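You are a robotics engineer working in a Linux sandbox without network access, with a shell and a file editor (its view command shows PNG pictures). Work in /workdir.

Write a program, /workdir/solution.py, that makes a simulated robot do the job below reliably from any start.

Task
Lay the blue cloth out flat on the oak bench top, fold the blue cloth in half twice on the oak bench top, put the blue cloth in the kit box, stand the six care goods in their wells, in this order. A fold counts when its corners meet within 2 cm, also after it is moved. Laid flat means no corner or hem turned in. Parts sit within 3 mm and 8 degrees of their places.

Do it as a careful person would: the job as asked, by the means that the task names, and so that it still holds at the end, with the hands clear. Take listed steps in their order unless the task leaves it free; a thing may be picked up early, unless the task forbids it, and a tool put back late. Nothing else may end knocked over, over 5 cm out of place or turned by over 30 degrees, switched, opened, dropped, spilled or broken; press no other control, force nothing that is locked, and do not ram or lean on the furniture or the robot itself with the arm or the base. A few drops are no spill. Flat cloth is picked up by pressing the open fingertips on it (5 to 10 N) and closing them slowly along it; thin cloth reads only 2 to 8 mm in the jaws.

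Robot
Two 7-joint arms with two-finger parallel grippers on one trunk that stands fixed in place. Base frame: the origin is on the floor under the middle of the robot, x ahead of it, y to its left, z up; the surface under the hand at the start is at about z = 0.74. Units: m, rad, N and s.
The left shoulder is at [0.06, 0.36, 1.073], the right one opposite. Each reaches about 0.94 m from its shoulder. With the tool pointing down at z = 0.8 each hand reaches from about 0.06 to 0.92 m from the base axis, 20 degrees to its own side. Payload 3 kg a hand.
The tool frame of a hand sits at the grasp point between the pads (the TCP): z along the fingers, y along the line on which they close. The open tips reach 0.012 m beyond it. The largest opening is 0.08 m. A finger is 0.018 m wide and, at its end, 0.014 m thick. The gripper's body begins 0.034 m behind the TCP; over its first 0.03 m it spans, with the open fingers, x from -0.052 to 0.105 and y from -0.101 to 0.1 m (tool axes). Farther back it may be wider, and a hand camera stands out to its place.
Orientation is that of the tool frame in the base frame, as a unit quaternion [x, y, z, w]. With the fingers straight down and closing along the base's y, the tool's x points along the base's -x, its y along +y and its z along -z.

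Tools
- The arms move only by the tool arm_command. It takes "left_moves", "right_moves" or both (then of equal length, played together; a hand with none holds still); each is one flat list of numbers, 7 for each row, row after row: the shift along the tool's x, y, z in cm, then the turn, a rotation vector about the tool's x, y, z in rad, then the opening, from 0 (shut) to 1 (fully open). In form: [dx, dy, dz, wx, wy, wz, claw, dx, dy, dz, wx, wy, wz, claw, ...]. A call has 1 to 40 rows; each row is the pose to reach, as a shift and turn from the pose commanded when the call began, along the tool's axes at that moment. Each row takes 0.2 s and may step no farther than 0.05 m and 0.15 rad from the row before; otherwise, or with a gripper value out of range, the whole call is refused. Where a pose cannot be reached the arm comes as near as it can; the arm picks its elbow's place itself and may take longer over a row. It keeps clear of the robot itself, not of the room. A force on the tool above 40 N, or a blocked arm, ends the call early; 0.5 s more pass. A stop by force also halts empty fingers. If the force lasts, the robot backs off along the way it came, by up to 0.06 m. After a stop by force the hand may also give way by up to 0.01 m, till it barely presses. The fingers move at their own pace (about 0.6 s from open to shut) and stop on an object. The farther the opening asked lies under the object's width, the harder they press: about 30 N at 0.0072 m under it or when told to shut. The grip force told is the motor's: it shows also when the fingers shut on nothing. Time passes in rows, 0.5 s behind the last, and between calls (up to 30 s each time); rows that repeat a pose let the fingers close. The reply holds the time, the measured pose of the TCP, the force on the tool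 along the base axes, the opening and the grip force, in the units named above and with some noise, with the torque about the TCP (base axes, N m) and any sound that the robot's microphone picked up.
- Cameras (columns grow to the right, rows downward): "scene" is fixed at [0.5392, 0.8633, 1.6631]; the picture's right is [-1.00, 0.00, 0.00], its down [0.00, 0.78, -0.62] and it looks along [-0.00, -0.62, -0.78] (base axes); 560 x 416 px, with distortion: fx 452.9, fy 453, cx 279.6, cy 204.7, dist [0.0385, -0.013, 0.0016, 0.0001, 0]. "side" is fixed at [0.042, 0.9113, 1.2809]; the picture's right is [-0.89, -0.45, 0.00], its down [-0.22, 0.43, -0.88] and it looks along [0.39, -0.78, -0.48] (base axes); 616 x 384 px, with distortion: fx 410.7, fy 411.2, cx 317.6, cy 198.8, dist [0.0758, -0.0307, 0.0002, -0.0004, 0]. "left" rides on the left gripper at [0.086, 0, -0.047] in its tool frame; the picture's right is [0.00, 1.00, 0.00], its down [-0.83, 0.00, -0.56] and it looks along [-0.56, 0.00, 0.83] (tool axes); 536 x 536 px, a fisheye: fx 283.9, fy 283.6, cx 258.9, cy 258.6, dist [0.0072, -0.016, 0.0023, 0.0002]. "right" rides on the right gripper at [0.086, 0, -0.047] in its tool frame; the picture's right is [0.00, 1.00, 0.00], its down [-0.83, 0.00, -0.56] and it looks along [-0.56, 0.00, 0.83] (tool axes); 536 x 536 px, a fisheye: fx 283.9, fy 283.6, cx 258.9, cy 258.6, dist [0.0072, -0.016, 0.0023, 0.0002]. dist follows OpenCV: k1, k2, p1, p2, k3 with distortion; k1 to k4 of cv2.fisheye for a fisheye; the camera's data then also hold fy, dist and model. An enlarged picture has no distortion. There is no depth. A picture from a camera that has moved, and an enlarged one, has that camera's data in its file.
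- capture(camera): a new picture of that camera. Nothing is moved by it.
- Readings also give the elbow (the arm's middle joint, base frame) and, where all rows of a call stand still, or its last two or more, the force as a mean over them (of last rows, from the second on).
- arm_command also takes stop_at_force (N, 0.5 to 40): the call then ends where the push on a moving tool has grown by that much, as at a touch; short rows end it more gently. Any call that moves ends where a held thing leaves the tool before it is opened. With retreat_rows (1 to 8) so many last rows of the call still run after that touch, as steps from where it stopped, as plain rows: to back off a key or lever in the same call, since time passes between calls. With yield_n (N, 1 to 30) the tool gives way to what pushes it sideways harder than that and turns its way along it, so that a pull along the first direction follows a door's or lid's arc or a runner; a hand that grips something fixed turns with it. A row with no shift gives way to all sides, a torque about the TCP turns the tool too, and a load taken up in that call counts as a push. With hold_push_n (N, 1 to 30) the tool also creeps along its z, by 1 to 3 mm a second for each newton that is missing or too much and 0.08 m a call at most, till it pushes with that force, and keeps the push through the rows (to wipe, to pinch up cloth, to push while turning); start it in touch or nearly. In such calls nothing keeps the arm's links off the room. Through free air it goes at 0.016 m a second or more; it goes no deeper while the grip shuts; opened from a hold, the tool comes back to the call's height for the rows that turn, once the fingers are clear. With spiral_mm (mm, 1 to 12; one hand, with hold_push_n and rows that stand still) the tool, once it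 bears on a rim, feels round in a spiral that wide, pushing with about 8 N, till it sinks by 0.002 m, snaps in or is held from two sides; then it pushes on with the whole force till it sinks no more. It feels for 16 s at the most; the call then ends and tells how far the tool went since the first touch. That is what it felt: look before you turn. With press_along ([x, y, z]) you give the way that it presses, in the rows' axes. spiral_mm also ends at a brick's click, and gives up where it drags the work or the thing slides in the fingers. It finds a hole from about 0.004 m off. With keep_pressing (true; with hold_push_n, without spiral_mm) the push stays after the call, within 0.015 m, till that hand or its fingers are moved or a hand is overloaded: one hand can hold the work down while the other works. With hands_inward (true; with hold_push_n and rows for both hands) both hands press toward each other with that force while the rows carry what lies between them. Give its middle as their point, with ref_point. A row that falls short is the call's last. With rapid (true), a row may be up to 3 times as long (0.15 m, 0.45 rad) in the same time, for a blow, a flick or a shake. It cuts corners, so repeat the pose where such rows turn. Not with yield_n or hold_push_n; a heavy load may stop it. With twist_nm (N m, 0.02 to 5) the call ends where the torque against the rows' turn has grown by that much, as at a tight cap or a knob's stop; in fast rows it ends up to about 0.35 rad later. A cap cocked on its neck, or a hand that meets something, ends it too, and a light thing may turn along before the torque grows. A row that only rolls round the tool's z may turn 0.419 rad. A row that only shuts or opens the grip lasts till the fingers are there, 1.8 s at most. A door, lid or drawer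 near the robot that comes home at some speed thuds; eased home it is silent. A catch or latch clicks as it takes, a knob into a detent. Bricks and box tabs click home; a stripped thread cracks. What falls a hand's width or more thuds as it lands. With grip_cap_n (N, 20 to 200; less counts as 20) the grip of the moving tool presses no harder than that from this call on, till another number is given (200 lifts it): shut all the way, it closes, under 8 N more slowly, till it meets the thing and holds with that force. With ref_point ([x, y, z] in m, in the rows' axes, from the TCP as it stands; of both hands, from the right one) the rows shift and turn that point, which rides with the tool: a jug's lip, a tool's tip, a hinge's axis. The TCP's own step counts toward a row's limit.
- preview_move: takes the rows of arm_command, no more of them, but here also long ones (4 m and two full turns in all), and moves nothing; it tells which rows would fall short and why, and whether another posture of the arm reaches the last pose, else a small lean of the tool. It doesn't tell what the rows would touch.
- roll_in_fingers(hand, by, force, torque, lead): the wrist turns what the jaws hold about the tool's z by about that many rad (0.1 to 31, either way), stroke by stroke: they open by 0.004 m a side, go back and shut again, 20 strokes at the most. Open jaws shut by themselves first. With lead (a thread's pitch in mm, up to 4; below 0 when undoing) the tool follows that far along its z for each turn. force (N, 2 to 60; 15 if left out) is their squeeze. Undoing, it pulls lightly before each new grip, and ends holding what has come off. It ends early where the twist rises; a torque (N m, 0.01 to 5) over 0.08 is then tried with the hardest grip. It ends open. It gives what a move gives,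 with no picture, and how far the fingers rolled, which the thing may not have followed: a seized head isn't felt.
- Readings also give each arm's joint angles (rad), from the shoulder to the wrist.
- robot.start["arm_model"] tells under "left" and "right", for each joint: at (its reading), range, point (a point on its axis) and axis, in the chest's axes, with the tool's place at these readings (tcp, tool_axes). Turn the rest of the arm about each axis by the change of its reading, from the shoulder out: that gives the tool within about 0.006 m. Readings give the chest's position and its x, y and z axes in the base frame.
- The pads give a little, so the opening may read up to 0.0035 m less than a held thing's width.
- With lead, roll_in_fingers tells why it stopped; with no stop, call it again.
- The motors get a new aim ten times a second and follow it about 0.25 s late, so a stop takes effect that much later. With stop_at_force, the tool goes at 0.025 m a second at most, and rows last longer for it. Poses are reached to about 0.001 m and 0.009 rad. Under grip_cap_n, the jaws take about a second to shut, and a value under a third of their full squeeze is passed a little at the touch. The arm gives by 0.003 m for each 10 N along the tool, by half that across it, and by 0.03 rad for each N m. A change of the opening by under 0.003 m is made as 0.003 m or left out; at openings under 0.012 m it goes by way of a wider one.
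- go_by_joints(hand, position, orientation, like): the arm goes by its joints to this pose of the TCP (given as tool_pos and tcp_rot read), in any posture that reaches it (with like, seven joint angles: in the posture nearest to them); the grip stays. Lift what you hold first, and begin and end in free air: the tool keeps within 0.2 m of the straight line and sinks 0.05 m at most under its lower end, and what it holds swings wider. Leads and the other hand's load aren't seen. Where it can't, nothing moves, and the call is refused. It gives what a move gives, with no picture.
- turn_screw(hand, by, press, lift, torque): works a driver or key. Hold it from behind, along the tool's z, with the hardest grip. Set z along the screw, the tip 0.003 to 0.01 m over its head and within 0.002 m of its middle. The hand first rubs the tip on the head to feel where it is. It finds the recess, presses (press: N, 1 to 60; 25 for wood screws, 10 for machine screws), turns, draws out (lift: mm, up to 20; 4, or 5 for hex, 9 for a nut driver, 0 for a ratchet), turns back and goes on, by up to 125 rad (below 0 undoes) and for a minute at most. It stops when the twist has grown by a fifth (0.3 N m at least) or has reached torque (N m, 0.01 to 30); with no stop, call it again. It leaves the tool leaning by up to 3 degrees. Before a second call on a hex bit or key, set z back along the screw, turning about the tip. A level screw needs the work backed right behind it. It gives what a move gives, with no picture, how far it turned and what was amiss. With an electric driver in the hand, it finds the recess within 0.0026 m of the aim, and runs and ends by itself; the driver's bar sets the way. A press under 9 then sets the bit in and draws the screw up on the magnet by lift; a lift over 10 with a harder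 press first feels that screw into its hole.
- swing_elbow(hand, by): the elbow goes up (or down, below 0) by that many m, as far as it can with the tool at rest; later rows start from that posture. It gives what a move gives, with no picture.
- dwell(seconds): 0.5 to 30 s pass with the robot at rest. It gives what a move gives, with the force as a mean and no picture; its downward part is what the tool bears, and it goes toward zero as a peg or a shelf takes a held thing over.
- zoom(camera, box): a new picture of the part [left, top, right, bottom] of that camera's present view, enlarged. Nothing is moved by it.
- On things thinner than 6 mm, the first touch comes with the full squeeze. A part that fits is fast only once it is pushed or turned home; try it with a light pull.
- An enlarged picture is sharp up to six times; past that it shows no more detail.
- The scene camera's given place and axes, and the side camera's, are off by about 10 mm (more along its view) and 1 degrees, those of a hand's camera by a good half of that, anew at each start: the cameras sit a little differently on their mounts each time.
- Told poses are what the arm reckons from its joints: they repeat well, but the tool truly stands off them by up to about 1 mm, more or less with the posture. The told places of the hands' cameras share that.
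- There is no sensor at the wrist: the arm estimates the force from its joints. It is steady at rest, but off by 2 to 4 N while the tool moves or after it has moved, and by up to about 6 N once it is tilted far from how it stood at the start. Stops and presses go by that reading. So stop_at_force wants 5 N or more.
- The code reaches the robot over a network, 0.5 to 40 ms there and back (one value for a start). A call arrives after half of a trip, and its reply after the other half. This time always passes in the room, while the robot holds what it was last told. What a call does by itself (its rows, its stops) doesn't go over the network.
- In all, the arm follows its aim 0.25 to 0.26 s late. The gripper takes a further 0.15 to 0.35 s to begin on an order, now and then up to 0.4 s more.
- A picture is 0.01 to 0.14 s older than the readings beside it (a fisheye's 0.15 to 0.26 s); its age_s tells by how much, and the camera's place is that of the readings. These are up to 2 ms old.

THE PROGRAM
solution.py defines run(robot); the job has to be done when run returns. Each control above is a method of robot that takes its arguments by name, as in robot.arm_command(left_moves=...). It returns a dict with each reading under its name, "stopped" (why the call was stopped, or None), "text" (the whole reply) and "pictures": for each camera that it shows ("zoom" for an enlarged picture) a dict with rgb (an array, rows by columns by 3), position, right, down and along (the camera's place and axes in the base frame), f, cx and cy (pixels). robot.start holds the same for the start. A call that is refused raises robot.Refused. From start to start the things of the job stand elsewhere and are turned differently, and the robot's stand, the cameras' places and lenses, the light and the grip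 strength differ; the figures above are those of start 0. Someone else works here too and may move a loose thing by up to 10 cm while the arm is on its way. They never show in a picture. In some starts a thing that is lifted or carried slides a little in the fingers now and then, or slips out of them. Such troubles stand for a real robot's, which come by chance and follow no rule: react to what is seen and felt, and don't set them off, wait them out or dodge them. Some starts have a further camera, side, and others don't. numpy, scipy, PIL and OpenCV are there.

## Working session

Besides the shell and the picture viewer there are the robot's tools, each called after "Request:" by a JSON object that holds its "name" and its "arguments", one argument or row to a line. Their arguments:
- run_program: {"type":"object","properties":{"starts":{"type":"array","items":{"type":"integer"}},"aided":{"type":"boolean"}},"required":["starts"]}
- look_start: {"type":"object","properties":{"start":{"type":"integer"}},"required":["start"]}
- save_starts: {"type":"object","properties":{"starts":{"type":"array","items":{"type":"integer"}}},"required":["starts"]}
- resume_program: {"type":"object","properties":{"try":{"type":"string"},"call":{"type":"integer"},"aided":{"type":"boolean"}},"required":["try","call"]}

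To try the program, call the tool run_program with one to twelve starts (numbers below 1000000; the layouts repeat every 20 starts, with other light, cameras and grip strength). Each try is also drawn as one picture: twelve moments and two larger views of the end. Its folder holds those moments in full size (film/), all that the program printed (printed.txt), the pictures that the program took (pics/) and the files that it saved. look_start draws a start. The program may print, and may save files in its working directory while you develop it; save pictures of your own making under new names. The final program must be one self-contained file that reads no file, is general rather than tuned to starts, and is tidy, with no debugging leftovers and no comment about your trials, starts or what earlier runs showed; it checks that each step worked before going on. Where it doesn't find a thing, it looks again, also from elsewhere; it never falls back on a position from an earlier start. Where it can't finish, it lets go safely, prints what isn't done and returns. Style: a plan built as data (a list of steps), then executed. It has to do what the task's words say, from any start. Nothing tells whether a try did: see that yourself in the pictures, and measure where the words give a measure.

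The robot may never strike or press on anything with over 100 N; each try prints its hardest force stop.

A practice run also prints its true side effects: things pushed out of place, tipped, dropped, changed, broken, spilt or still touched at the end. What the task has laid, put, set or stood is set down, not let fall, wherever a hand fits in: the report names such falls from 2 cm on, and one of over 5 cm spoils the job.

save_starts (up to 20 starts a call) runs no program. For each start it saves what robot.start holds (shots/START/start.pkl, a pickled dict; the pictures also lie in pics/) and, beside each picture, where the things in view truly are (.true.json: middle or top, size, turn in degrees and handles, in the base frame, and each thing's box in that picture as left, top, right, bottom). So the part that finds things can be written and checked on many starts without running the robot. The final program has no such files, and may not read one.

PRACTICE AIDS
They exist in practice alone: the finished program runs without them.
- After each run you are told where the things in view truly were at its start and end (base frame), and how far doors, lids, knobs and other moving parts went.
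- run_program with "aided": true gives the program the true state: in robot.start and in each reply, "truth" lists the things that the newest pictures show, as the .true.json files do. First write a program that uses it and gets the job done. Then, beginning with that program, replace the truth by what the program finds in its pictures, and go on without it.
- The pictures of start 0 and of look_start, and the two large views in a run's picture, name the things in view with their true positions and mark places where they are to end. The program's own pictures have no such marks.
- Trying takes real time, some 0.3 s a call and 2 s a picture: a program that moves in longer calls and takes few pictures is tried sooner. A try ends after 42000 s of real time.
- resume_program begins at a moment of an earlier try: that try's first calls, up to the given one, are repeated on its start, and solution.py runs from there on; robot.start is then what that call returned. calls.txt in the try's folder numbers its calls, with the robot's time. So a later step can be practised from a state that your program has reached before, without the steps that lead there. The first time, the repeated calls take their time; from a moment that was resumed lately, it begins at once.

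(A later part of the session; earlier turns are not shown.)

```bash
cd /workdir; cat src/d_shape.py src/e_room.py src/h_plan.py; diff src_053/g_cloth.py src/g_cloth.py
```

```text
# ---------------------------------------------------------------- the cloth's outline

CLOTH_SIDE = 0.285
BLUNT = 0.0095                  # a corner that falls this short is turned in
STEP = 0.002                    # between the points of an outline

# inward: heading of the bisector; squareness: near 1 for a right angle with straight legs
Vertex = namedtuple("Vertex", "index xy inward angle squareness")
# xy: where two hems would meet; short: how far before that the cloth ends
Tip = namedtuple("Tip", "xy outward short")


def cross(a, b):
    return a[..., 0] * b[..., 1] - a[..., 1] * b[..., 0]


class Shape:
    """The outline of the cloth from above, counter-clockwise."""

    def __init__(self, outline):
        ring = np.vstack([outline, outline[:1]])
        run = np.r_[0, np.cumsum(norm(np.diff(ring, axis=0)))]
        points = np.array([np.interp(np.arange(0, run[-1], STEP), run, column) for column in ring.T]).T
        area = cross(points, np.roll(points, -1, 0)).sum() / 2
        self.points, self.area = points[::int(np.sign(area))], abs(area)
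        self.share = self.area / CLOTH_SIDE ** 2
        moments = cv2.moments(np.float32(self.points))
        self.middle = np.array([moments["m10"], moments["m01"]]) / moments["m00"]
        self.frame = frame = cv2.boxPoints(cv2.minAreaRect(np.float32(self.points * 1000))) / 1000
        self.centre = frame.mean(0)
        self.sides = sorted((frame[1] - frame[0], frame[2] - frame[1]), key=norm)
        self.missing = norm(frame[:, None] - self.points).min(1).max()      # of the worst corner of the frame
        self.vertices = self.find_vertices()
        self.corners = [max(self.vertices, key=lambda v: v.xy @ (corner - self.centre), default=None) for corner in frame]

    def stretch(self, first, last):
        return self.points[np.arange(first, last + 1) % len(self.points)]

    def find_vertices(self, leg=14):
        ahead, behind = (np.roll(self.points, k, 0) - self.points for k in (-leg, leg))
        angle = np.arctan2(cross(ahead, behind), (ahead * behind).sum(1)) % (2 * np.pi)
        sharpest = np.min([np.roll(angle, k) for k in range(-leg, leg + 1)], axis=0)
        vertices = []
        for i in np.flatnonzero((angle == sharpest) & (angle < 2.4)):
            legs = [self.stretch(i + 2, i + 25), self.stretch(i - 25, i - 2)[::-1]]
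            opening = (heading(legs[1][-1] - legs[1][0]) - heading(legs[0][-1] - legs[0][0])) % (2 * np.pi)
            squareness = np.exp(-((opening - np.pi / 2) / 0.35) ** 2 - (max(map(bulge, legs)) / 0.005) ** 2)
            vertices.append(Vertex(i, self.points[i], heading(ahead[i]) + angle[i] / 2, angle[i], squareness))
        return vertices

    def bulge_between(self, a, b):
        """How far the outline strays from the straight line between two vertices, on the nearer way round."""
        i, j = sorted((a.index, b.index))
        return min(bulge(self.stretch(i, j)), bulge(self.stretch(j, i + len(self.points))))

    def spans(self, apart):
        """The lengths between corners that are so many apart: 1 for the hems, 2 for the diagonals."""
        places = np.array([corner.xy for corner in self.corners])
        return norm(places - np.roll(places, -apart, 0))

    def lies_open(self):
        """Whether it all but fills a rectangle of about its own size."""
        short, long = norm(np.array(self.sides))
        return (self.share > 0.72 and self.area > 0.86 * short * long and long < CLOTH_SIDE + 0.035
                and len(self.vertices) >= 4 and self.missing < 0.06)

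    def is_nearly_square(self):
        return self.lies_open() and self.share > 0.86 and self.spans(1).min() > 0.17

    def tip_at(self, corner):
        """Extends the two hems near a corner of the frame until they meet."""
        outward = unit(heading(corner - self.centre))
        away = norm(self.points - corner)
        near = self.points[np.abs(away - max(0.075, 0.04 + 1.45 * away.min())) < 0.03]
        hems = [near[side * cross(near - corner, outward) > 0] for side in (1, -1)]
        (p, u), (q, v) = ((hem.mean(0), np.linalg.svd(hem - hem.mean(0))[2][0]) for hem in hems)
        meet = p + u * cross(q - p, v) / cross(u, v)
        return Tip(meet, outward, float(((meet - self.points) @ outward).min()))

    def tips(self):
        return [self.tip_at(corner) for corner in self.frame]

    def flaps(self):
        """The tips at which a cloth that lies open is turned in."""
        return [tip for tip in self.tips() if tip.short > BLUNT] if self.lies_open() else []

    def middle_lines(self):
        """The middle of the four corners, and the two lines that join the middles of opposite hems."""
        places = np.array([corner.xy for corner in self.corners])
        middles = (places + np.roll(places, -1, 0)) / 2
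        return places.mean(0), middles[:2] - middles[2:]

    def is_flat(self, slack=0.011):
        """Whether all four tips show, and no hem or diagonal is short by more than this."""
        return (self.is_nearly_square() and self.share > 0.93 and max(tip.short for tip in self.tips()) < BLUNT
                and max(corner.angle for corner in self.corners) < 2.0 and self.spans(1).min() > CLOTH_SIDE - slack
                and self.spans(2).min() > np.sqrt(2) * (CLOTH_SIDE - slack))

    def is_oblong(self, short, long, within):
        """Whether it fills a rectangle of this size out to its corners."""
        size = norm(np.array(self.sides))
        return bool(len(self.vertices) >= 4 and np.abs(size - [short, long]).max() < within
                    and self.missing < within + 0.004 and self.area > (size[0] - within) * (size[1] - within))


def bulge(points):
    chord = points[-1] - points[0]
    return np.abs(cross(points - points[0], chord)).max() / max(norm(chord), 1e-6)


def leg_towards(vertex, other):
    """The heading of that leg of a vertex which points more towards the other vertex."""
    return vertex.inward + vertex.angle / 2 * np.sign(wrap(heading(other.xy - vertex.xy) - vertex.inward))


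def pair_merit(shape, a, b):
    """How likely two vertices are the ends of one hem."""
    length = norm(a.xy - b.xy)
    hem = np.exp(-(shape.bulge_between(a, b) / 0.025) ** 2 - ((length - CLOTH_SIDE + 0.005) / 0.03) ** 2)
    pointed = sum(min(2.4 - vertex.angle, 0.8) for vertex in (a, b))
    in_line = sum(np.exp(-(wrap(leg_towards(v, w) - heading(w.xy - v.xy)) / 0.35) ** 2) for v, w in ((a, b), (b, a)))
    return a.squareness + b.squareness + 2 * hem + 0.5 * pointed + 0.4 * in_line + 2 * (1 - abs(length / CLOTH_SIDE - 1))

# ---------------------------------------------------------------- what is where

BAY_FROM_WELLS = 0.145          # from the middle of the wells to the middle of the cloth's compartment
BAY_SIDE = 0.182
BOX_TOP_Z = 0.766


class Room:
    """The bench, the box, the goods and the bystanders, as last seen."""

    def __init__(self, arms):
        self.arms = arms
        self.edges = None           # near x, far x, right y, left y
        self.wells = {}             # good -> place of its well
        self.bay = None             # middle of the cloth's compartment
        self.goods = {}             # good -> place
        self.seated = set()
        self.bystanders = np.zeros((0, 4))
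        self.work = None            # middle of the square on which the cloth is worked

    def survey(self):
        """Looks over the bench with both hands, and calibrates their cameras on its edges."""
        arms = self.arms
        views = {h: [arms.look(h)] for h in HANDS}
        for x, y, yaw, height in ((0.54, 0.30, 0.0, 0.42), (0.62, 0.24, np.pi / 2, 0.29), (0.53, 0.26, np.pi, 0.39)):
            arms.travel({h: view_pose(h, (x, y * SIDE[h]), -SIDE[h] * yaw, height) for h in HANDS}, rest=1)
            for h in HANDS:
                views[h].append(arms.look(h))
        arms.mount, self.edges = calibrate(views)
        arms.walls = (self.edges[1] + 0.005, self.edges[2] - 0.005)
        views = views["left"] + views["right"]
        self.measure_box(self.find_box(views[4:]))
        self.look_for_goods(views)
        self.bystanders = self.find_bystanders(views)
        left_of_box = self.bay[1] + BAY_SIDE / 2 + 0.055 + CLOTH_SIDE / 2
        self.work = np.array([max(self.edges[0] + 0.04 + CLOTH_SIDE / 2, 0.55), max(left_of_box, 0.08)])

    def look_down(self, xy, yaw, height, lean=0.3):
        """A picture of the right hand's camera from over this place."""
        self.arms.reach(view_pose("right", xy, yaw, height, lean), within=0.06, rest=1)
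        return self.arms.look("right")

    def find_box(self, views):
        """Roughly where the wells are, in these views or else in closer ones."""
        closer = (self.look_down((self.edges[0] + x, y), 0.0, 0.27) for y in (-0.4, -0.2, 0.0) for x in (0.2, 0.35))
        for view in chain(views, closer):
            wells = find_wells(view, self.edges[[0, 2]], self.edges[[1, 3]], 0.001)
            if len(wells) >= 4:
                return np.median(wells[:, :2], axis=0)
        raise Trouble("the wells are not in view")

    def measure_box(self, around):
        """Looks at the wells from several sides, which also refines the right camera's mount."""
        arms, views, sightings = self.arms, [], []
        arms.park_left()
        for yaw, back in ((np.pi, 0.0), (np.pi / 2, 0.0), (0.0, 0.0), (0.0, 0.07), (np.pi / 4, 0.02), (2.3, 0.04)):
            arms.reach(pitched(around - back * unit(yaw), 0.91, yaw, 0), within=0.06, rest=1)
            view = arms.look("right")
            wells = find_wells(view, around - 0.22, around + 0.22)
            if len(wells) == len(GOODS):
                around = wells[:, :2].mean(0)
                views.append(view)
                sightings.append(wells)
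            if len(views) == 4:
                break
        if len(views) < 3:
            raise Trouble("the six wells were not seen from several sides")
        arms.mount["right"], places = refine_mount(views, sightings, arms.mount["right"])
        self.wells = dict(zip(sorted(GOODS, key=lambda good: good.width), places))
        across = np.linalg.svd(places - places.mean(0))[2][1]
        bays = places.mean(0) + BAY_FROM_WELLS * np.array([across, -across])
        colours = sum(warmth(view.sample(view.colour, at_height(bays[None], BENCH_Z))[0]) for view in views)
        self.bay = bays[np.argmin(colours)]

    def find_bystanders(self, views, grain=0.005):
        """Posts round whatever hides the oak from every view, besides the cloth, the box and the goods."""
        low, high = self.edges[[0, 2]] + 0.02, self.edges[[1, 3]] - 0.02
        plans = np.array([view.plan(low, high, BENCH_Z, grain) for view in views])
        oak = (warmth(plans) > 0.12) & (warmth(plans) < 0.42)
        blue = (warmth(plans) < -0.12) & (plans[..., 1] > plans[..., 0])
        disc = cv2.getStructuringElement(cv2.MORPH_ELLIPSE, (9, 9))
        cloth = cv2.dilate((~oak.any(0) & (blue.sum(0) > 1)).astype(np.uint8), disc)
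        hidden = cv2.morphologyEx((~oak.any(0) & (cloth == 0)).astype(np.uint8), cv2.MORPH_OPEN, disc)
        known = np.array([self.bay, self.wells_middle(), *self.goods.values()])
        rims = [rim[::2] for rim, _ in outlines(hidden, low, grain) if norm(rim.mean(0) - known).min() > 0.08]
        return np.array([[*xy, 0.006, BENCH_Z + 0.10] for rim in rims for xy in rim]).reshape(-1, 4)

    def wells_middle(self):
        return np.mean(list(self.wells.values()), axis=0)

    def box_heading(self):
        return heading(self.wells_middle() - self.bay)

    def follow_box(self, view, least=1):
        """Moves the box, as remembered, onto the empty wells in this view. Returns how far, or None if too few show."""
        seen = find_wells(view, self.wells_middle() - 0.2, self.wells_middle() + 0.2)
        empty = [good for good in GOODS if good not in self.seated]
        known = np.array([self.wells[good] for good in empty]).reshape(-1, 2)
        alike = np.abs(seen[:, 2:] - [good.width + WELL_PLAY for good in empty]) < 0.003
        options = []
        for (i, k), turn in product(np.argwhere(alike), np.arange(-0.6, 0.61, 0.02)):
            moved = turned(known - known[k], turn) + seen[i, :2]
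            near = alike * np.maximum(0.005 - norm(seen[:, None, :2] - moved), 0)
            change = 0.01 * norm(moved - known).mean() + 0.005 * abs(turn)
            options.append((near.sum() - change, turn, np.argwhere(near > 0).tolist()))
        _, turn, pairs = max(options, default=(0, 0, []))
        if len(pairs) < least:
            return None
        now, before = (places[index, :2] for places, index in zip((seen, known), np.transpose(pairs)))

        def follow(xy):
            return turned(xy - before.mean(0), turn) + now.mean(0)

        self.bay = follow(self.bay)
        self.wells = {good: follow(xy) for good, xy in self.wells.items()}
        self.wells.update({empty[k]: seen[i, :2] for i, k in pairs})
        self.goods.update({good: self.wells[good] for good in self.seated})
        return norm(now - before).max()

    def look_at_box(self):
        """Finds the box again while its wells are empty."""
        for yaw, height in ((np.pi / 2, 0.26), (0.0, 0.36), (np.pi, 0.36)):
            if self.follow_box(self.look_down(self.wells_middle(), yaw, height), least=4) is not None:
                return
        raise Trouble("the box is not to be seen")

    def look_for_goods(self, views, goods=GOODS):
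        """Updates the places of the goods that these views show; returns those that they don't."""
        found = {good: find_good(views, good, self.edges) for good in goods}
        self.goods.update({good: xy for good, xy in found.items() if xy is not None})
        return [good for good, xy in found.items() if xy is None]

    def overview(self, good):
        """Looks for the loose goods from high up, and from elsewhere too, until this one has been seen."""
        near, (_, y) = self.edges[0], self.wells_middle()
        last = self.goods.get(good, self.bay)
        self.arms.park_left()
        for xy, yaw, height in (((max(near + 0.22, 0.5), y + 0.05), 0.0, 0.37), ((near + 0.25, y + 0.3), 0.0, 0.37),
                                (last - [0.08, 0], 0.0, 0.26), ((near + 0.15, y + 0.1), np.pi / 2, 0.37),
                                (last + [0, 0.08], np.pi / 2, 0.26), ((near + 0.3, y - 0.05), np.pi, 0.37)):
            view = self.look_down(xy, yaw, height, 0.4)
            if good not in self.look_for_goods([view], [g for g in GOODS if g not in self.seated]):
                return
        raise Trouble(f"the {good.name} is not to be seen")

    def beyond_box(self, xy):
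        """How far outside the box's rim that is; below 0 inside."""
        along, across = turned(xy - self.bay, -self.box_heading())
        return max(abs(across), -along, along - 0.11) - 0.097

    def by_box(self, xy):
        """Whether a fallen good there may rest on the box, or lean on it."""
        return self.beyond_box(xy) < 0.03

    def floors_at(self, xy):
< truncated lines 280-291 >
...ps.max(initial=BENCH_Z)

    def posts(self, but=None):
        """Everything that stands on the bench, as upright posts."""
        rows = [[*xy, good.width / 2, BENCH_Z + good.height + 0.004 * (good in self.seated)]
                for good, xy in self.goods.items() if good != but]
        for u, v in product(np.arange(-0.09, 0.201, 0.01), np.arange(-0.09, 0.091, 0.01)):
            rim = max(-u, abs(v), u - 0.11) > 0.085
            if rim or u > 0.085:
                rows.append([*(self.bay + turned((u, v), self.box_heading())), 0.006, BOX_TOP_Z if rim else INSERT_Z])
        return np.concatenate([rows, self.bystanders])

    def clearance(self, pose, but=None):
        posts = self.posts(but)
        return clearance(pose, posts[norm(posts[:, :2] - xy_of(pose)) < 0.16], self.arms.walls)

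    def goods_clearance(self, pose):
        posts = self.posts()
        return clearance(pose, posts[posts[:, 3] > BOX_TOP_Z], self.arms.walls)

    def in_cloths_way(self, xy):
        """Whether a good there would stand on the work square, or between it and the box."""
        return xy[1] > self.work[1] - 0.26 or (abs(xy[0] - self.bay[0]) < 0.12 and xy[1] > self.bay[1] - 0.09)



# ---------------------------------------------------------------- the plan

# undo: how to let go after a failure; back: how many steps earlier to begin again; vital: later steps depend on it
Step = namedtuple("Step", "name action undo tries back vital", defaults=(3, 0, True))


def make_plan(arms):
    room = Room(arms)
    goods, cloth = Goods(arms, room), Cloth(arms, room)
    spreader, folder = Spreader(cloth), Folder(cloth)
    return [
        Step("look over the bench", room.survey, arms.part_hands),
        *[Step(f"get the {good.name} out of the cloth's way", partial(goods.clear_away, good), goods.let_go,
               tries=5, vital=False) for good in GOODS],
        Step("lay the cloth out flat", spreader.spread, cloth.let_go, tries=2),
        Step("fold the cloth in half", folder.fold_first, cloth.let_go, tries=6, back=1),
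        Step("fold the cloth in half again", folder.fold_second, cloth.let_go, tries=6, back=2),
        Step("put the cloth in the kit box", folder.stow, cloth.let_go, tries=5, back=3),
        *[Step(f"stand the {good.name} in its well", partial(goods.stand_in_well, good), goods.let_go,
               tries=5, vital=False) for good in GOODS],
        Step("have every good in its well", goods.check_all, goods.let_go, tries=4, back=len(GOODS), vital=False),
        Step("have the cloth still folded in the box", partial(folder.check_stowed, 0.015), arms.part_hands,
             tries=2, vital=False),
    ]


def execute(plan):
    """Takes the steps in their order, repeating those that fail. Returns the names of those not done."""
    failures, done, index = Counter(), set(), 0
    while index < len(plan):
        step = plan[index]
        try:
            step.action()
            done.add(index)
            index += 1
        except Trouble as trouble:
            print(f"could not {step.name}: {trouble}")
            with suppress(Trouble):
                step.undo()
            failures[index] += 1
            done -= set(range(index - step.back, index + 1)) if step.vital else {index}
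            if failures[index] < step.tries:
                index -= step.back
            elif step.vital:
                break
            else:
                failures[index] = 0
                index += 1
    return [step.name for index, step in enumerate(plan) if index not in done]


def run(robot):
    arms = Arms(robot)
    left_undone = execute(make_plan(arms))
    with suppress(Trouble):
        arms.travel({hand: parked(hand) for hand in HANDS})
    print("not done: " + "; ".join(left_undone) if left_undone else "the job is done")
5a6,7
> SKIM_Z = BENCH_Z + TIP + 0.0032     # the fingertips just clear one layer
> PIN_Z = BENCH_Z + TIP - 0.001       # they hold it down with about 8 N
88c90
<     def pinch(self, poses, drifts=None, force=7):
---
>     def pinch(self, poses, drifts=None, force=9):
117c119
<         """Presses lightly on the cloth while the hands slide and the fingers open to this gap; then lifts them."""
---
>         """Presses on the cloth while the hands slide and the fingers open; eases off slowly, or it would snap back."""
121c123,124
<                    for h, p in poses.items()}, lead=3, rest=2, hold_push_n=5)
---
>                    for h, p in poses.items()}, lead=3, rest=2, hold_push_n=6)
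>         self.lift(slides, 0.0035, step=0.0006)
167,168c170,177
<         self.strokes = []           # their directions, since the cloth was last laid down
<         self.held = []              # the places at which it was let go then
---
>         self.begin()
> 
>     def begin(self):
>         self.held = []              # the places at which the cloth was last let go
>         self.over = False           # whether it was turned over then, which leaves the held hem turned in
>         self.strokes = []           # their directions, since then
>         self.brushed = []           # the tips that were brushed, since then
>         self.flap_lays = 0          # how many times in a row a corner has stayed turned in
172,174c181,183
<     def spread(self, rounds=40):
<         self.strokes, self.held, self.largest, self.stalls = [], [], 0.0, 0
<         for done in range(rounds):
---
>     def spread(self, rounds=70):
>         self.begin()
>         for _ in range(rounds):
177c186
<                 if len(self.strokes) >= 2 and shape.is_flat(0.011 + 0.0004 * min(done, 15)):
---
>                 if shape.is_flat():
179c188,191
<                 if shape.is_nearly_square() and len(self.strokes) < (4 if shape.share > 0.89 else 2):
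---
>                 flaps = sorted(shape.flaps(), key=self.times_brushed)
>                 if flaps and self.times_brushed(flaps[0]) < 2 and len(self.brushed) < 5:
>                     self.brush(flaps[0])
>                 elif shape.is_nearly_square() and not flaps and not self.over and len(self.strokes) < 4:
187a200,202
>     def times_brushed(self, tip):
>         return sum(norm(tip.xy - xy) < 0.07 for xy in self.brushed)
> 
191,193c206,210
<         self.largest, self.strokes = max(self.largest, shape.share), []
<         square, doubled = shape.is_nearly_square(), shape.share < 0.65
<         over = square and shape.share > 0.88 and max(tip.short for tip in shape.tips()) > BLUNT
---
>         self.largest, self.strokes, self.brushed = max(self.largest, shape.share), [], []
>         if shape.lies_open():
>             self.flap_lays = self.flap_lays + 1 if shape.flaps() else 0
>         over = bool(shape.flaps()) and self.flap_lays % 2 == 0 and not self.over
>         doubled = shape.share < 0.65
195,196c212,213
<         poses = not stuck and self.best_pair(shape, self.held if square or self.stalls > doubled else [],
<                                              deep=doubled and self.stalls % 2)
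---
>         dislike = 3.0 if self.over else 0.9 + 0.25 * max(self.stalls - 1, 0) if self.stalls > doubled else 0.0
>         poses = not stuck and self.best_pair(shape, dislike, deep=doubled and self.stalls % 2)
199c216
<             self.held = [xy_of(self.arms.pose(hand)) for hand in HANDS]
---
>             self.held, self.over = [xy_of(self.arms.pose(hand)) for hand in HANDS], over
201c218
<             self.largest, self.stalls, self.held = 0.0, 0, []
---
>             self.begin()
204,207c221,223
<     def best_pair(self, shape, shunned, deep):
<         """The poses for the two vertices that are most worth holding, or None."""
<         dislike = 0.9 + 0.25 * max(self.stalls - 1, 0)
<         pairs = [(pair_merit(shape, a, b) - dislike * sum(norm(v.xy - xy) < 0.08 for v in (a, b) for xy in shunned), a, b)
---
>     def best_pair(self, shape, dislike, deep):
>         """The poses for the two vertices that are most worth holding, or None; the last holds count less by `dislike`."""
>         pairs = [(pair_merit(shape, a, b) - dislike * sum(norm(v.xy - xy) < 0.08 for v in (a, b) for xy in self.held), a, b)
209,210c225,226
<                  if norm(a.xy - b.xy) > 0.13 and abs(wrap(heading(a.xy - b.xy) - np.pi / 2)) < (1.62 if shunned else 1.45)]
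<         best = (max((pair[0] for pair in pairs), default=0) - 1.5 - dislike * len(shunned), None)
---
>                  if norm(a.xy - b.xy) > 0.13 and abs(wrap(heading(a.xy - b.xy) - np.pi / 2)) < 1.62]
>         best = (max((pair[0] for pair in pairs), default=0) - 1.5 - dislike * len(self.held), None)
214c230
<             spots = [spot_at(a, deep), spot_at(b, deep)]
---
>             spots = [spot_at(a, b, deep), spot_at(b, a, deep)]
217c233
<             best = max(best, (merit - 0.5 * cost - 0.2 * abs(turn), poses), key=lambda option: option[0])
---
>             best = max(best, (merit - 0.8 * cost - 0.25 * abs(turn), poses), key=lambda option: option[0])
246c262
<         middle, end = middle_of(poses), self.room.work + way * (CLOTH_SIDE / 2 - 0.03)
---
>         middle, end = middle_of(poses), self.room.work + way * (CLOTH_SIDE / 2 - (0.03 if over else 0.052))
251,254c267,270
<         end[1] += max(0.0, arms.span() - 0.25) * 0.7
<         slope = ((0, 0.29), (0.35, 0.235), (0.92, 0.035), (1, 0.03 if over else TOUCH_Z - BENCH_Z))
<         arms.go(cloth.carry(poses, [(start + (end - start) * k, height, turn) for k, height in slope], arms.span()),
<                 step=0.035)
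---
>         width = arms.span() - 0.005
>         end[1] += max(0.0, width - 0.27) * 0.7
>         slope = ((0, 0.29), (0.35, 0.235), (1, 0.028), (1, 0.028 if over else TOUCH_Z - BENCH_Z))
>         arms.go(cloth.carry(poses, [(start + (end - start) * k, height, turn) for k, height in slope], width), step=0.035)
259c275,295
<             cloth.press_and_slide({h: 0.015 * way + [0, give[h]] for h in HANDS}, PINCH_GAP)
---
>             cloth.press_and_slide({h: 0.6 * PINCH_GAP * way + [0, give[h]] for h in HANDS}, PINCH_GAP)
> 
>     def on_line(self, places, way):
>         """Shut fingers just over two places on a line: the poses, and the hands in the order of the places."""
>         hands = HANDS if places[0][1] > places[1][1] else HANDS[::-1]
>         poses = self.cloth.pinch_pair([(places[hands.index(h)], heading(way), 0.0) for h in HANDS], SWINGS)[1]
>         self.cloth.come_down(poses)
>         return poses, hands
> 
>     def brush(self, tip):
>         """Holds the cloth down with one hand while the other brushes a turned-in corner outward, lower the second time."""
>         z = SKIM_Z - 0.0017 * self.times_brushed(tip)
>         self.brushed.append(tip.xy)
>         start = tip.xy - (2 * tip.short + 0.022) * tip.outward
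>         poses, (brush, pin) = self.on_line([start, start - 0.19 * tip.outward], tip.outward)
>         ways = {pin: [poses[pin]._replace(z=PIN_Z)],
>                 brush: [poses[brush], poses[brush]._replace(z=z + 0.001),
>                         *(shifted(poses[brush], reach * tip.outward)._replace(z=z) for reach in (0.012, 2 * tip.short + 0.034))]}
>         self.arms.move(ways, step=0.008)
>         self.cloth.rise(poses)
>         self.cloth.shunned = []
265,266c301
<             again = sum(abs(across @ way) > 0.3 for way in self.strokes)
<             return max(end.short for end in ends) - 0.2 * norm(across) - again * (0.012 + (len(self.strokes) == 1))
---
>             return -norm(across) - 0.008 * sum(abs(across @ way) > 0.3 for way in self.strokes)
268,286c303,319
<         tips = [Tip(tip.xy - tip.short * tip.outward, tip.outward, tip.short) if tip.short > BLUNT
<                 else Tip(corner.xy, tip.outward, 0.0) for tip, corner in zip(shape.tips(), shape.corners)]
<         ends = dict(zip(HANDS, max((sorted(tips[i::2], key=lambda tip: -tip.xy[1]) for i in (0, 1)), key=need)))
<         across = ends["left"].xy - ends["right"].xy
<         outward = {h: SIDE[h] * across / norm(across) for h in HANDS}
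<         self.strokes.append(outward["left"])
<         depth = {h: max(0.05, end.short + 0.03) for h, end in ends.items()}
<         poses = self.cloth.pinch_pair([(ends[h].xy - depth[h] * outward[h], heading(across), 0.0) for h in HANDS], SWINGS)[1]
<         self.cloth.come_down(poses)
<         self.arms.go({h: [shifted(p, reach * outward[h], -0.002) for reach in (0, depth[h] - (0.014 if ends[h].short else 0.021))]
<                       for h, p in poses.items()}, step=0.008)
<         slack = max(CLOTH_SIDE * np.sqrt(2) - norm(across) - sum(end.short for end in ends.values()), 0.0)
<         self.cloth.press_and_slide({h: outward[h] * min(slack / 2 + 0.003 + 1.5 * ends[h].short, 0.045) for h in HANDS}, 0.0)
< 
< 
< def spot_at(vertex, deep):
<     """Where to pinch a vertex of the outline, the heading of the ridge, and the opening. A deep pinch takes one layer."""
<     inset = 0.055 if deep else np.clip(0.027 / np.tan(vertex.angle / 2), 0.02, 0.035)
<     return vertex.xy + inset * unit(vertex.inward), vertex.inward, PINCH_GAP
---
>         ends = max((shape.corners[i::2] for i in (0, 1)), key=need)
>         way = unit(heading(ends[0].xy - ends[1].xy))
>         self.strokes.append(way)
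>         poses, hands = self.on_line([ends[0].xy - 0.055 * way, ends[1].xy + 0.055 * way], way)
>         outward = dict(zip(hands, (way, -way)))
>         self.arms.go({h: [shifted(p, reach * outward[h], -0.002) for reach in (0, 0.032)] for h, p in poses.items()}, step=0.008)
>         slack = CLOTH_SIDE * np.sqrt(2) - norm(ends[0].xy - ends[1].xy)
>         self.cloth.press_and_slide({h: outward[h] * np.clip(slack / 2 + 0.002, 0.003, 0.04) for h in HANDS}, 0.0)
> 
> 
> def spot_at(vertex, other, deep):
>     """Where to pinch a vertex, the heading of the ridge, and the opening: along its hem, or a sharp vertex's bisector."""
>     if deep or vertex.angle < 1.2:
>         return vertex.xy + (0.055 if deep else 0.035) * unit(vertex.inward), vertex.inward, PINCH_GAP
>     leg = leg_towards(vertex, other)
>     along = 0.017 + max(0.055 / np.tan(vertex.angle), 0.0)
>     return vertex.xy + turned((along, 0.033 * np.sign(wrap(vertex.inward - leg))), leg), leg, PINCH_GAP
357,369d389
< 
<     def neaten(self, turns=5):
<         """Hangs the pack by its fold and lays it down the other way up, until its plies are in line."""
<         cloth = self.cloth
<         for done in range(turns):
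<             xy, way = scoop_spot(cloth.shape, TO_THE_RIGHT)
<             pose = cloth.pinch_one("left", xy, heading(way) + np.pi / 2, SCOOP_GAP)["left"]
<             yaw = wrap(pose.yaw + np.pi + heading(TO_THE_RIGHT) - heading(way), middle_yaw("left", xy))
<             self.lay_pack(self.scoop("left", pose, way), [(xy - 0.05 * way, 0.10, 0), (xy - 0.10 * way, 0.17, 0)],
<                           yaw - pose.yaw, 0.26)
<             if cloth.shape.is_oblong(CLOTH_SIDE / 2, CLOTH_SIDE / 2, 0.006 + 0.0004 * done):
<                 return
<         raise Trouble("the corners do not meet")
```

```bash
cd /workdir; cat build.sh; ls dev; cat dev/res.py dev/full.py; cat queue.txt; cat sumrun.sh lg.sh
```

```text
#!/bin/sh
cd /workdir; F=""; for n in "$@"; do F="$F dev/$n.py"; done; cat src/[a-y]*.py dev/hooks.py $F > solution.py; python3 lint.py
cyc.py
e1.py
e10.py
e11.py
e12.py
e2.py
e3.py
e4.py
e5.py
e6.py
e7.py
e8.py
e9.py
fold.py
full.py
g_cloth_008.txt
goods_test.py
hooks.py
k.py
lib.py
res.py
x.py
y.py
z.py

def report(tag,s=None):
    t=_TR['blue cloth']; c=np.array(t['own_corners'])
    log('SHAPE',tag,*(('area',round(s.area/CLOTH_SIDE**2,3),'frame',np.int32(norm(np.array(s.sides))*1000),'miss',int(s.missing*1000),*((np.int32(s.spans(1)*1000),np.int32(s.spans(2)[:2]*1000)) if s.is_nearly_square() else ())) if s else ()),'| open',t['lies_open'],'top',t['top_z'],np.int32([1000*norm(c[i]-c[j]) for i,j in((0,1),(1,2),(2,3),(3,0),(0,2),(1,3))]),np.int32(np.round((c-c.mean(0))[:,:2]*1000)).tolist())
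def rebuild(robot,base,gaps=None):
    import glob,re
    a=Arms(robot); room=Room(a); d=f'/workdir/runs/{base}'
    for h in HANDS: a.mount[h]=_pickle.load(open(sorted(glob.glob(f'{d}/snap*see*_{h}.pkl'))[-1],'rb'))['mount']
    l=[l for l in open(d+'/log.txt') if l.startswith('edges')][0]; v=np.array(list(map(float,re.findall(r'-?\d+\.\d*',l))))
    room.edges,room.bay,room.work=v[:4],v[4:6],v[6:8]; a.walls=(v[1]+.005,v[2]-.005)
    room.wells={g:room.bay+[0,-.145] for g in GOODS}
    for f in sorted(glob.glob(f'{d}/snap*.pkl')):
        for t in _pickle.load(open(f,'rb'))['truth'] or []: _TR[t['name']]=t
    room.goods={g:np.array(_TR[g.name]['centre'][:2]) for g in GOODS}
    C=Cloth(a,room); C.shape=True
    a.asked_gap={h:a.gap(h) if a.gap(h)>.01 else 0.0 for h in HANDS}
    return a,room,C
def variant():
    import fcntl
    with open('/workdir/queue.txt','r+') as f:
        fcntl.flock(f,fcntl.LOCK_EX); L=f.read().strip().split('\n'); f.seek(0); f.truncate(); f.write('\n'.join(L[1:]))
    log('VARIANT',L[0]); return eval('dict('+L[0]+')')
import sys as _sys
V={}
def minutes(): return (_time.time()-_T0)/60
def safely(fn,*a,**k):
    try: fn(*a,**k)
    except Late: raise
    except Exception as e: log('HOOKERR',repr(e))
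def after(owner,name,fn):
    f=getattr(owner,name) if owner else globals()[name]
    def g(*a,**k):
        r=f(*a,**k); safely(fn,r,*a,**k); return r
    setattr(owner,name,g) if owner else globals().__setitem__(name,g)
def before(owner,name,fn):
    f=getattr(owner,name)
    def g(*a,**k): safely(fn,*a,**k); return f(*a,**k)
    setattr(owner,name,g)
def found(good,p):
    t=_TR.get(good.name)
    if t: log('found',good.name,'stands' if stands(p) else 'lies','fit',round(p.fit,2),'err',np.round((middle_of_good(good,p)-t['centre'])*1000,1),'tilt',t.get('tilt'),round(np.degrees(np.arccos(p.axis[2]))),'yaw',t.get('yaw'),round(np.degrees(heading(p.axis))))
_K=[0]; _ACT=['']
def _seen(s,*a,**k):
    who=_sys._getframe(3).f_code.co_name; up=_sys._getframe(4).f_code.co_name
    tag={'fold_first':'f1','check_stowed':'box','lay_pack':'f2' if up=='fold_second' else 'turn'}.get(who)
    if not tag: tag=_K[0]; _K[0]+=1
    if 'blue cloth' in _TR: report(tag,s)
after(Cloth,'see',_seen)
after(Room,'survey',lambda r,s:log('edges',s.edges,'bay',s.bay,'work',s.work))
after(None,'locate',lambda r,v,g,*a:found(g,r))
after(None,'fit_slide',lambda r,v,g,f:log('slide',round((r.foot-f)[2]*1000),'fit',round(r.fit,2)))
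after(Room,'follow_box',lambda r,*a,**k:log('follow',r))
after(None,'fit_level',lambda r,s,p:_sys._getframe(3).f_code.co_name=='hover_over' and found(s[0].good,r))
before(Goods,'grip',lambda s,pl,p,h:log('pick',h.good.name,np.array(p[:6]),h[1:]))
before(Goods,'release',lambda s:log('release',np.array(s.arms.pose('right')[:3])))
before(Cloth,'check_hold',lambda s,hs:log('hold',{h:s.arms.gap(h) for h in hs}))
before(Spreader,'brush',lambda s,t:_ACT.__setitem__(0,f'BRUSH {round(t.short*1000)} {s.times_brushed(t)}'))
before(Spreader,'smooth',lambda s,sh:_ACT.__setitem__(0,'SMOOTH '+str([round(t.short*1000) for t in sh.tips()])))
before(Spreader,'tow',lambda s,sh,aloft:_ACT.__setitem__(0,f'TOW {aloft}'))
before(Spreader,'stretch_and_lay',lambda s,sh,p,o:_ACT.__setitem__(0,f'LAY {o} {s.stalls}'))
def _down(s,poses): log(_ACT[0] or 'DOWN',[np.array(p[:4]) for p in (poses or {}).values()]); _ACT[0]=''
before(Cloth,'come_down',_down)
def print(*a): _print(*a); log('TROUBLE' if a[0].startswith('while') else 'FAILED' if a[0].startswith('could') else 'RESULT',*a)
class Late(Exception): pass
def _late(*a):
    if minutes()>V.get('limit',85): raise Late
before(Spreader,'rehang',_late); before(Spreader,'smooth',_late); before(Spreader,'brush',_late)
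def traced(plan):
    def act(step):
        log('STEP',step.name,'call',_N[0]); TAG[0]='see_'+'-'.join(step.name.split()[:3:2]+step.name.split()[-1:]); step.action()
    return [s._replace(action=partial(act,s)) for s in plan]
def topple(a,room,G,C,seed):
    R='right'; rng=np.random.default_rng(seed)
    s=C.see(); poses=C.pinch_one('left',s.middle,0.,.05,(0,.5,-.5,1,-1)); C.pinch(poses); a.go(C.carry(poses,[(s.middle,.2,0),(room.work+[0,.38],.1,0),(room.work+[0,.38],.04,0)])); a.set_gap(['left'],.05)
    for k,g in enumerate(GOODS):
        TAG[0]='top'
        try:
            G.pick(g,G.find(g)); p=a.pose(R); xy=xy_of(p)+(room.wells[g]-xy_of(p))*rng.uniform(.2,1.1); xy[0]=max(xy[0],room.edges[0]+.15)
            a.reach(within_reach(R,pitched(xy,.85,p.yaw,.5,0.))); a.set_gap([R],.07); a.call('dwell',seconds=2); a.look(R); log('LYING',_TR[g.name])
        except Trouble as e: log('TOPPLE',e)
def run(robot):
    V.update(variant()); a=Arms(robot); plan=make_plan(a); room=plan[0].action.__self__; G=plan[-2].action.__self__; C=plan[7].action.__self__.cloth; plan=traced(plan)
    try:
        if V.get('topple'): execute(plan[:1]); topple(a,room,G,C,V['topple']); log('UNDONE',execute(plan[-8:-1]))
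        elif V.get('quick'): execute(plan[:1]); C.see(); log('UNDONE',execute(plan[-3:-2]))
        else: log('UNDONE',execute(plan))
    except Late: log('LATE')
    a.travel({h:parked(h) for h in HANDS}); a.call('capture',camera='scene')
    for g in GOODS: t=_TR[g.name]; log('END',g.name,t['centre'],t.get('tilt'),np.round((t['centre'][:2]-room.wells[g])*1000))
    report('end')
#!/bin/bash
# sumrun.sh RUN : cloth history per start
for d in runs/$1_start*; do f=$d/log.txt; echo "== ${d#*start} $(grep -h VARIANT $f | cut -c9-) real=$(grep -o 'real=[0-9]*' $f | tail -1 | cut -c6-)"; python3 - $f <<'PY'
import sys,re,numpy as np
o=[]
for l in open(sys.argv[1]):
    w=l.split()
    if l.startswith('SHAPE'):
        if w[1]=='end': continue
        if w[1].isdigit(): o.append(w[3][1:4])
        else:
            c=np.array(eval(l[l.index('[['):])); D=np.linalg.norm(c[:,None]-c,axis=2)
            m=D.max() if w[1]!='f1' else np.sort(D,axis=1)[:,1].max()
            o.append(f"\n   {w[1]} {l[l.index('frame')+6:l.index('|')].strip()} GAP={m:.0f}")
    elif l.startswith(('SMOOTH','LAY ','TOW','TROUBLE','BRUSH')): o.append({'SM':'s','LA':'L','TO':'T','TR':'!','BR':'b'}[l[:2]]+('o' if w[1]=='True' else ''))
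print('  ',' '.join(o))
PY
done
#!/bin/sh
# lg.sh RUN START : non-call lines of a log
grep -v '^#\|^left_\|^right_\|^left\|^righ' runs/$1_start$2/log.txt | sed 's/np.float64//g; s/Pose(.*yaw=(\(.\{5\}\).*lean_x=(\(.\{5\}\).*lean_y=(\(.\{5\}\).*gap[^)]*)/yaw \1 \2 \3/' | cut -c1-${3:-170}
```

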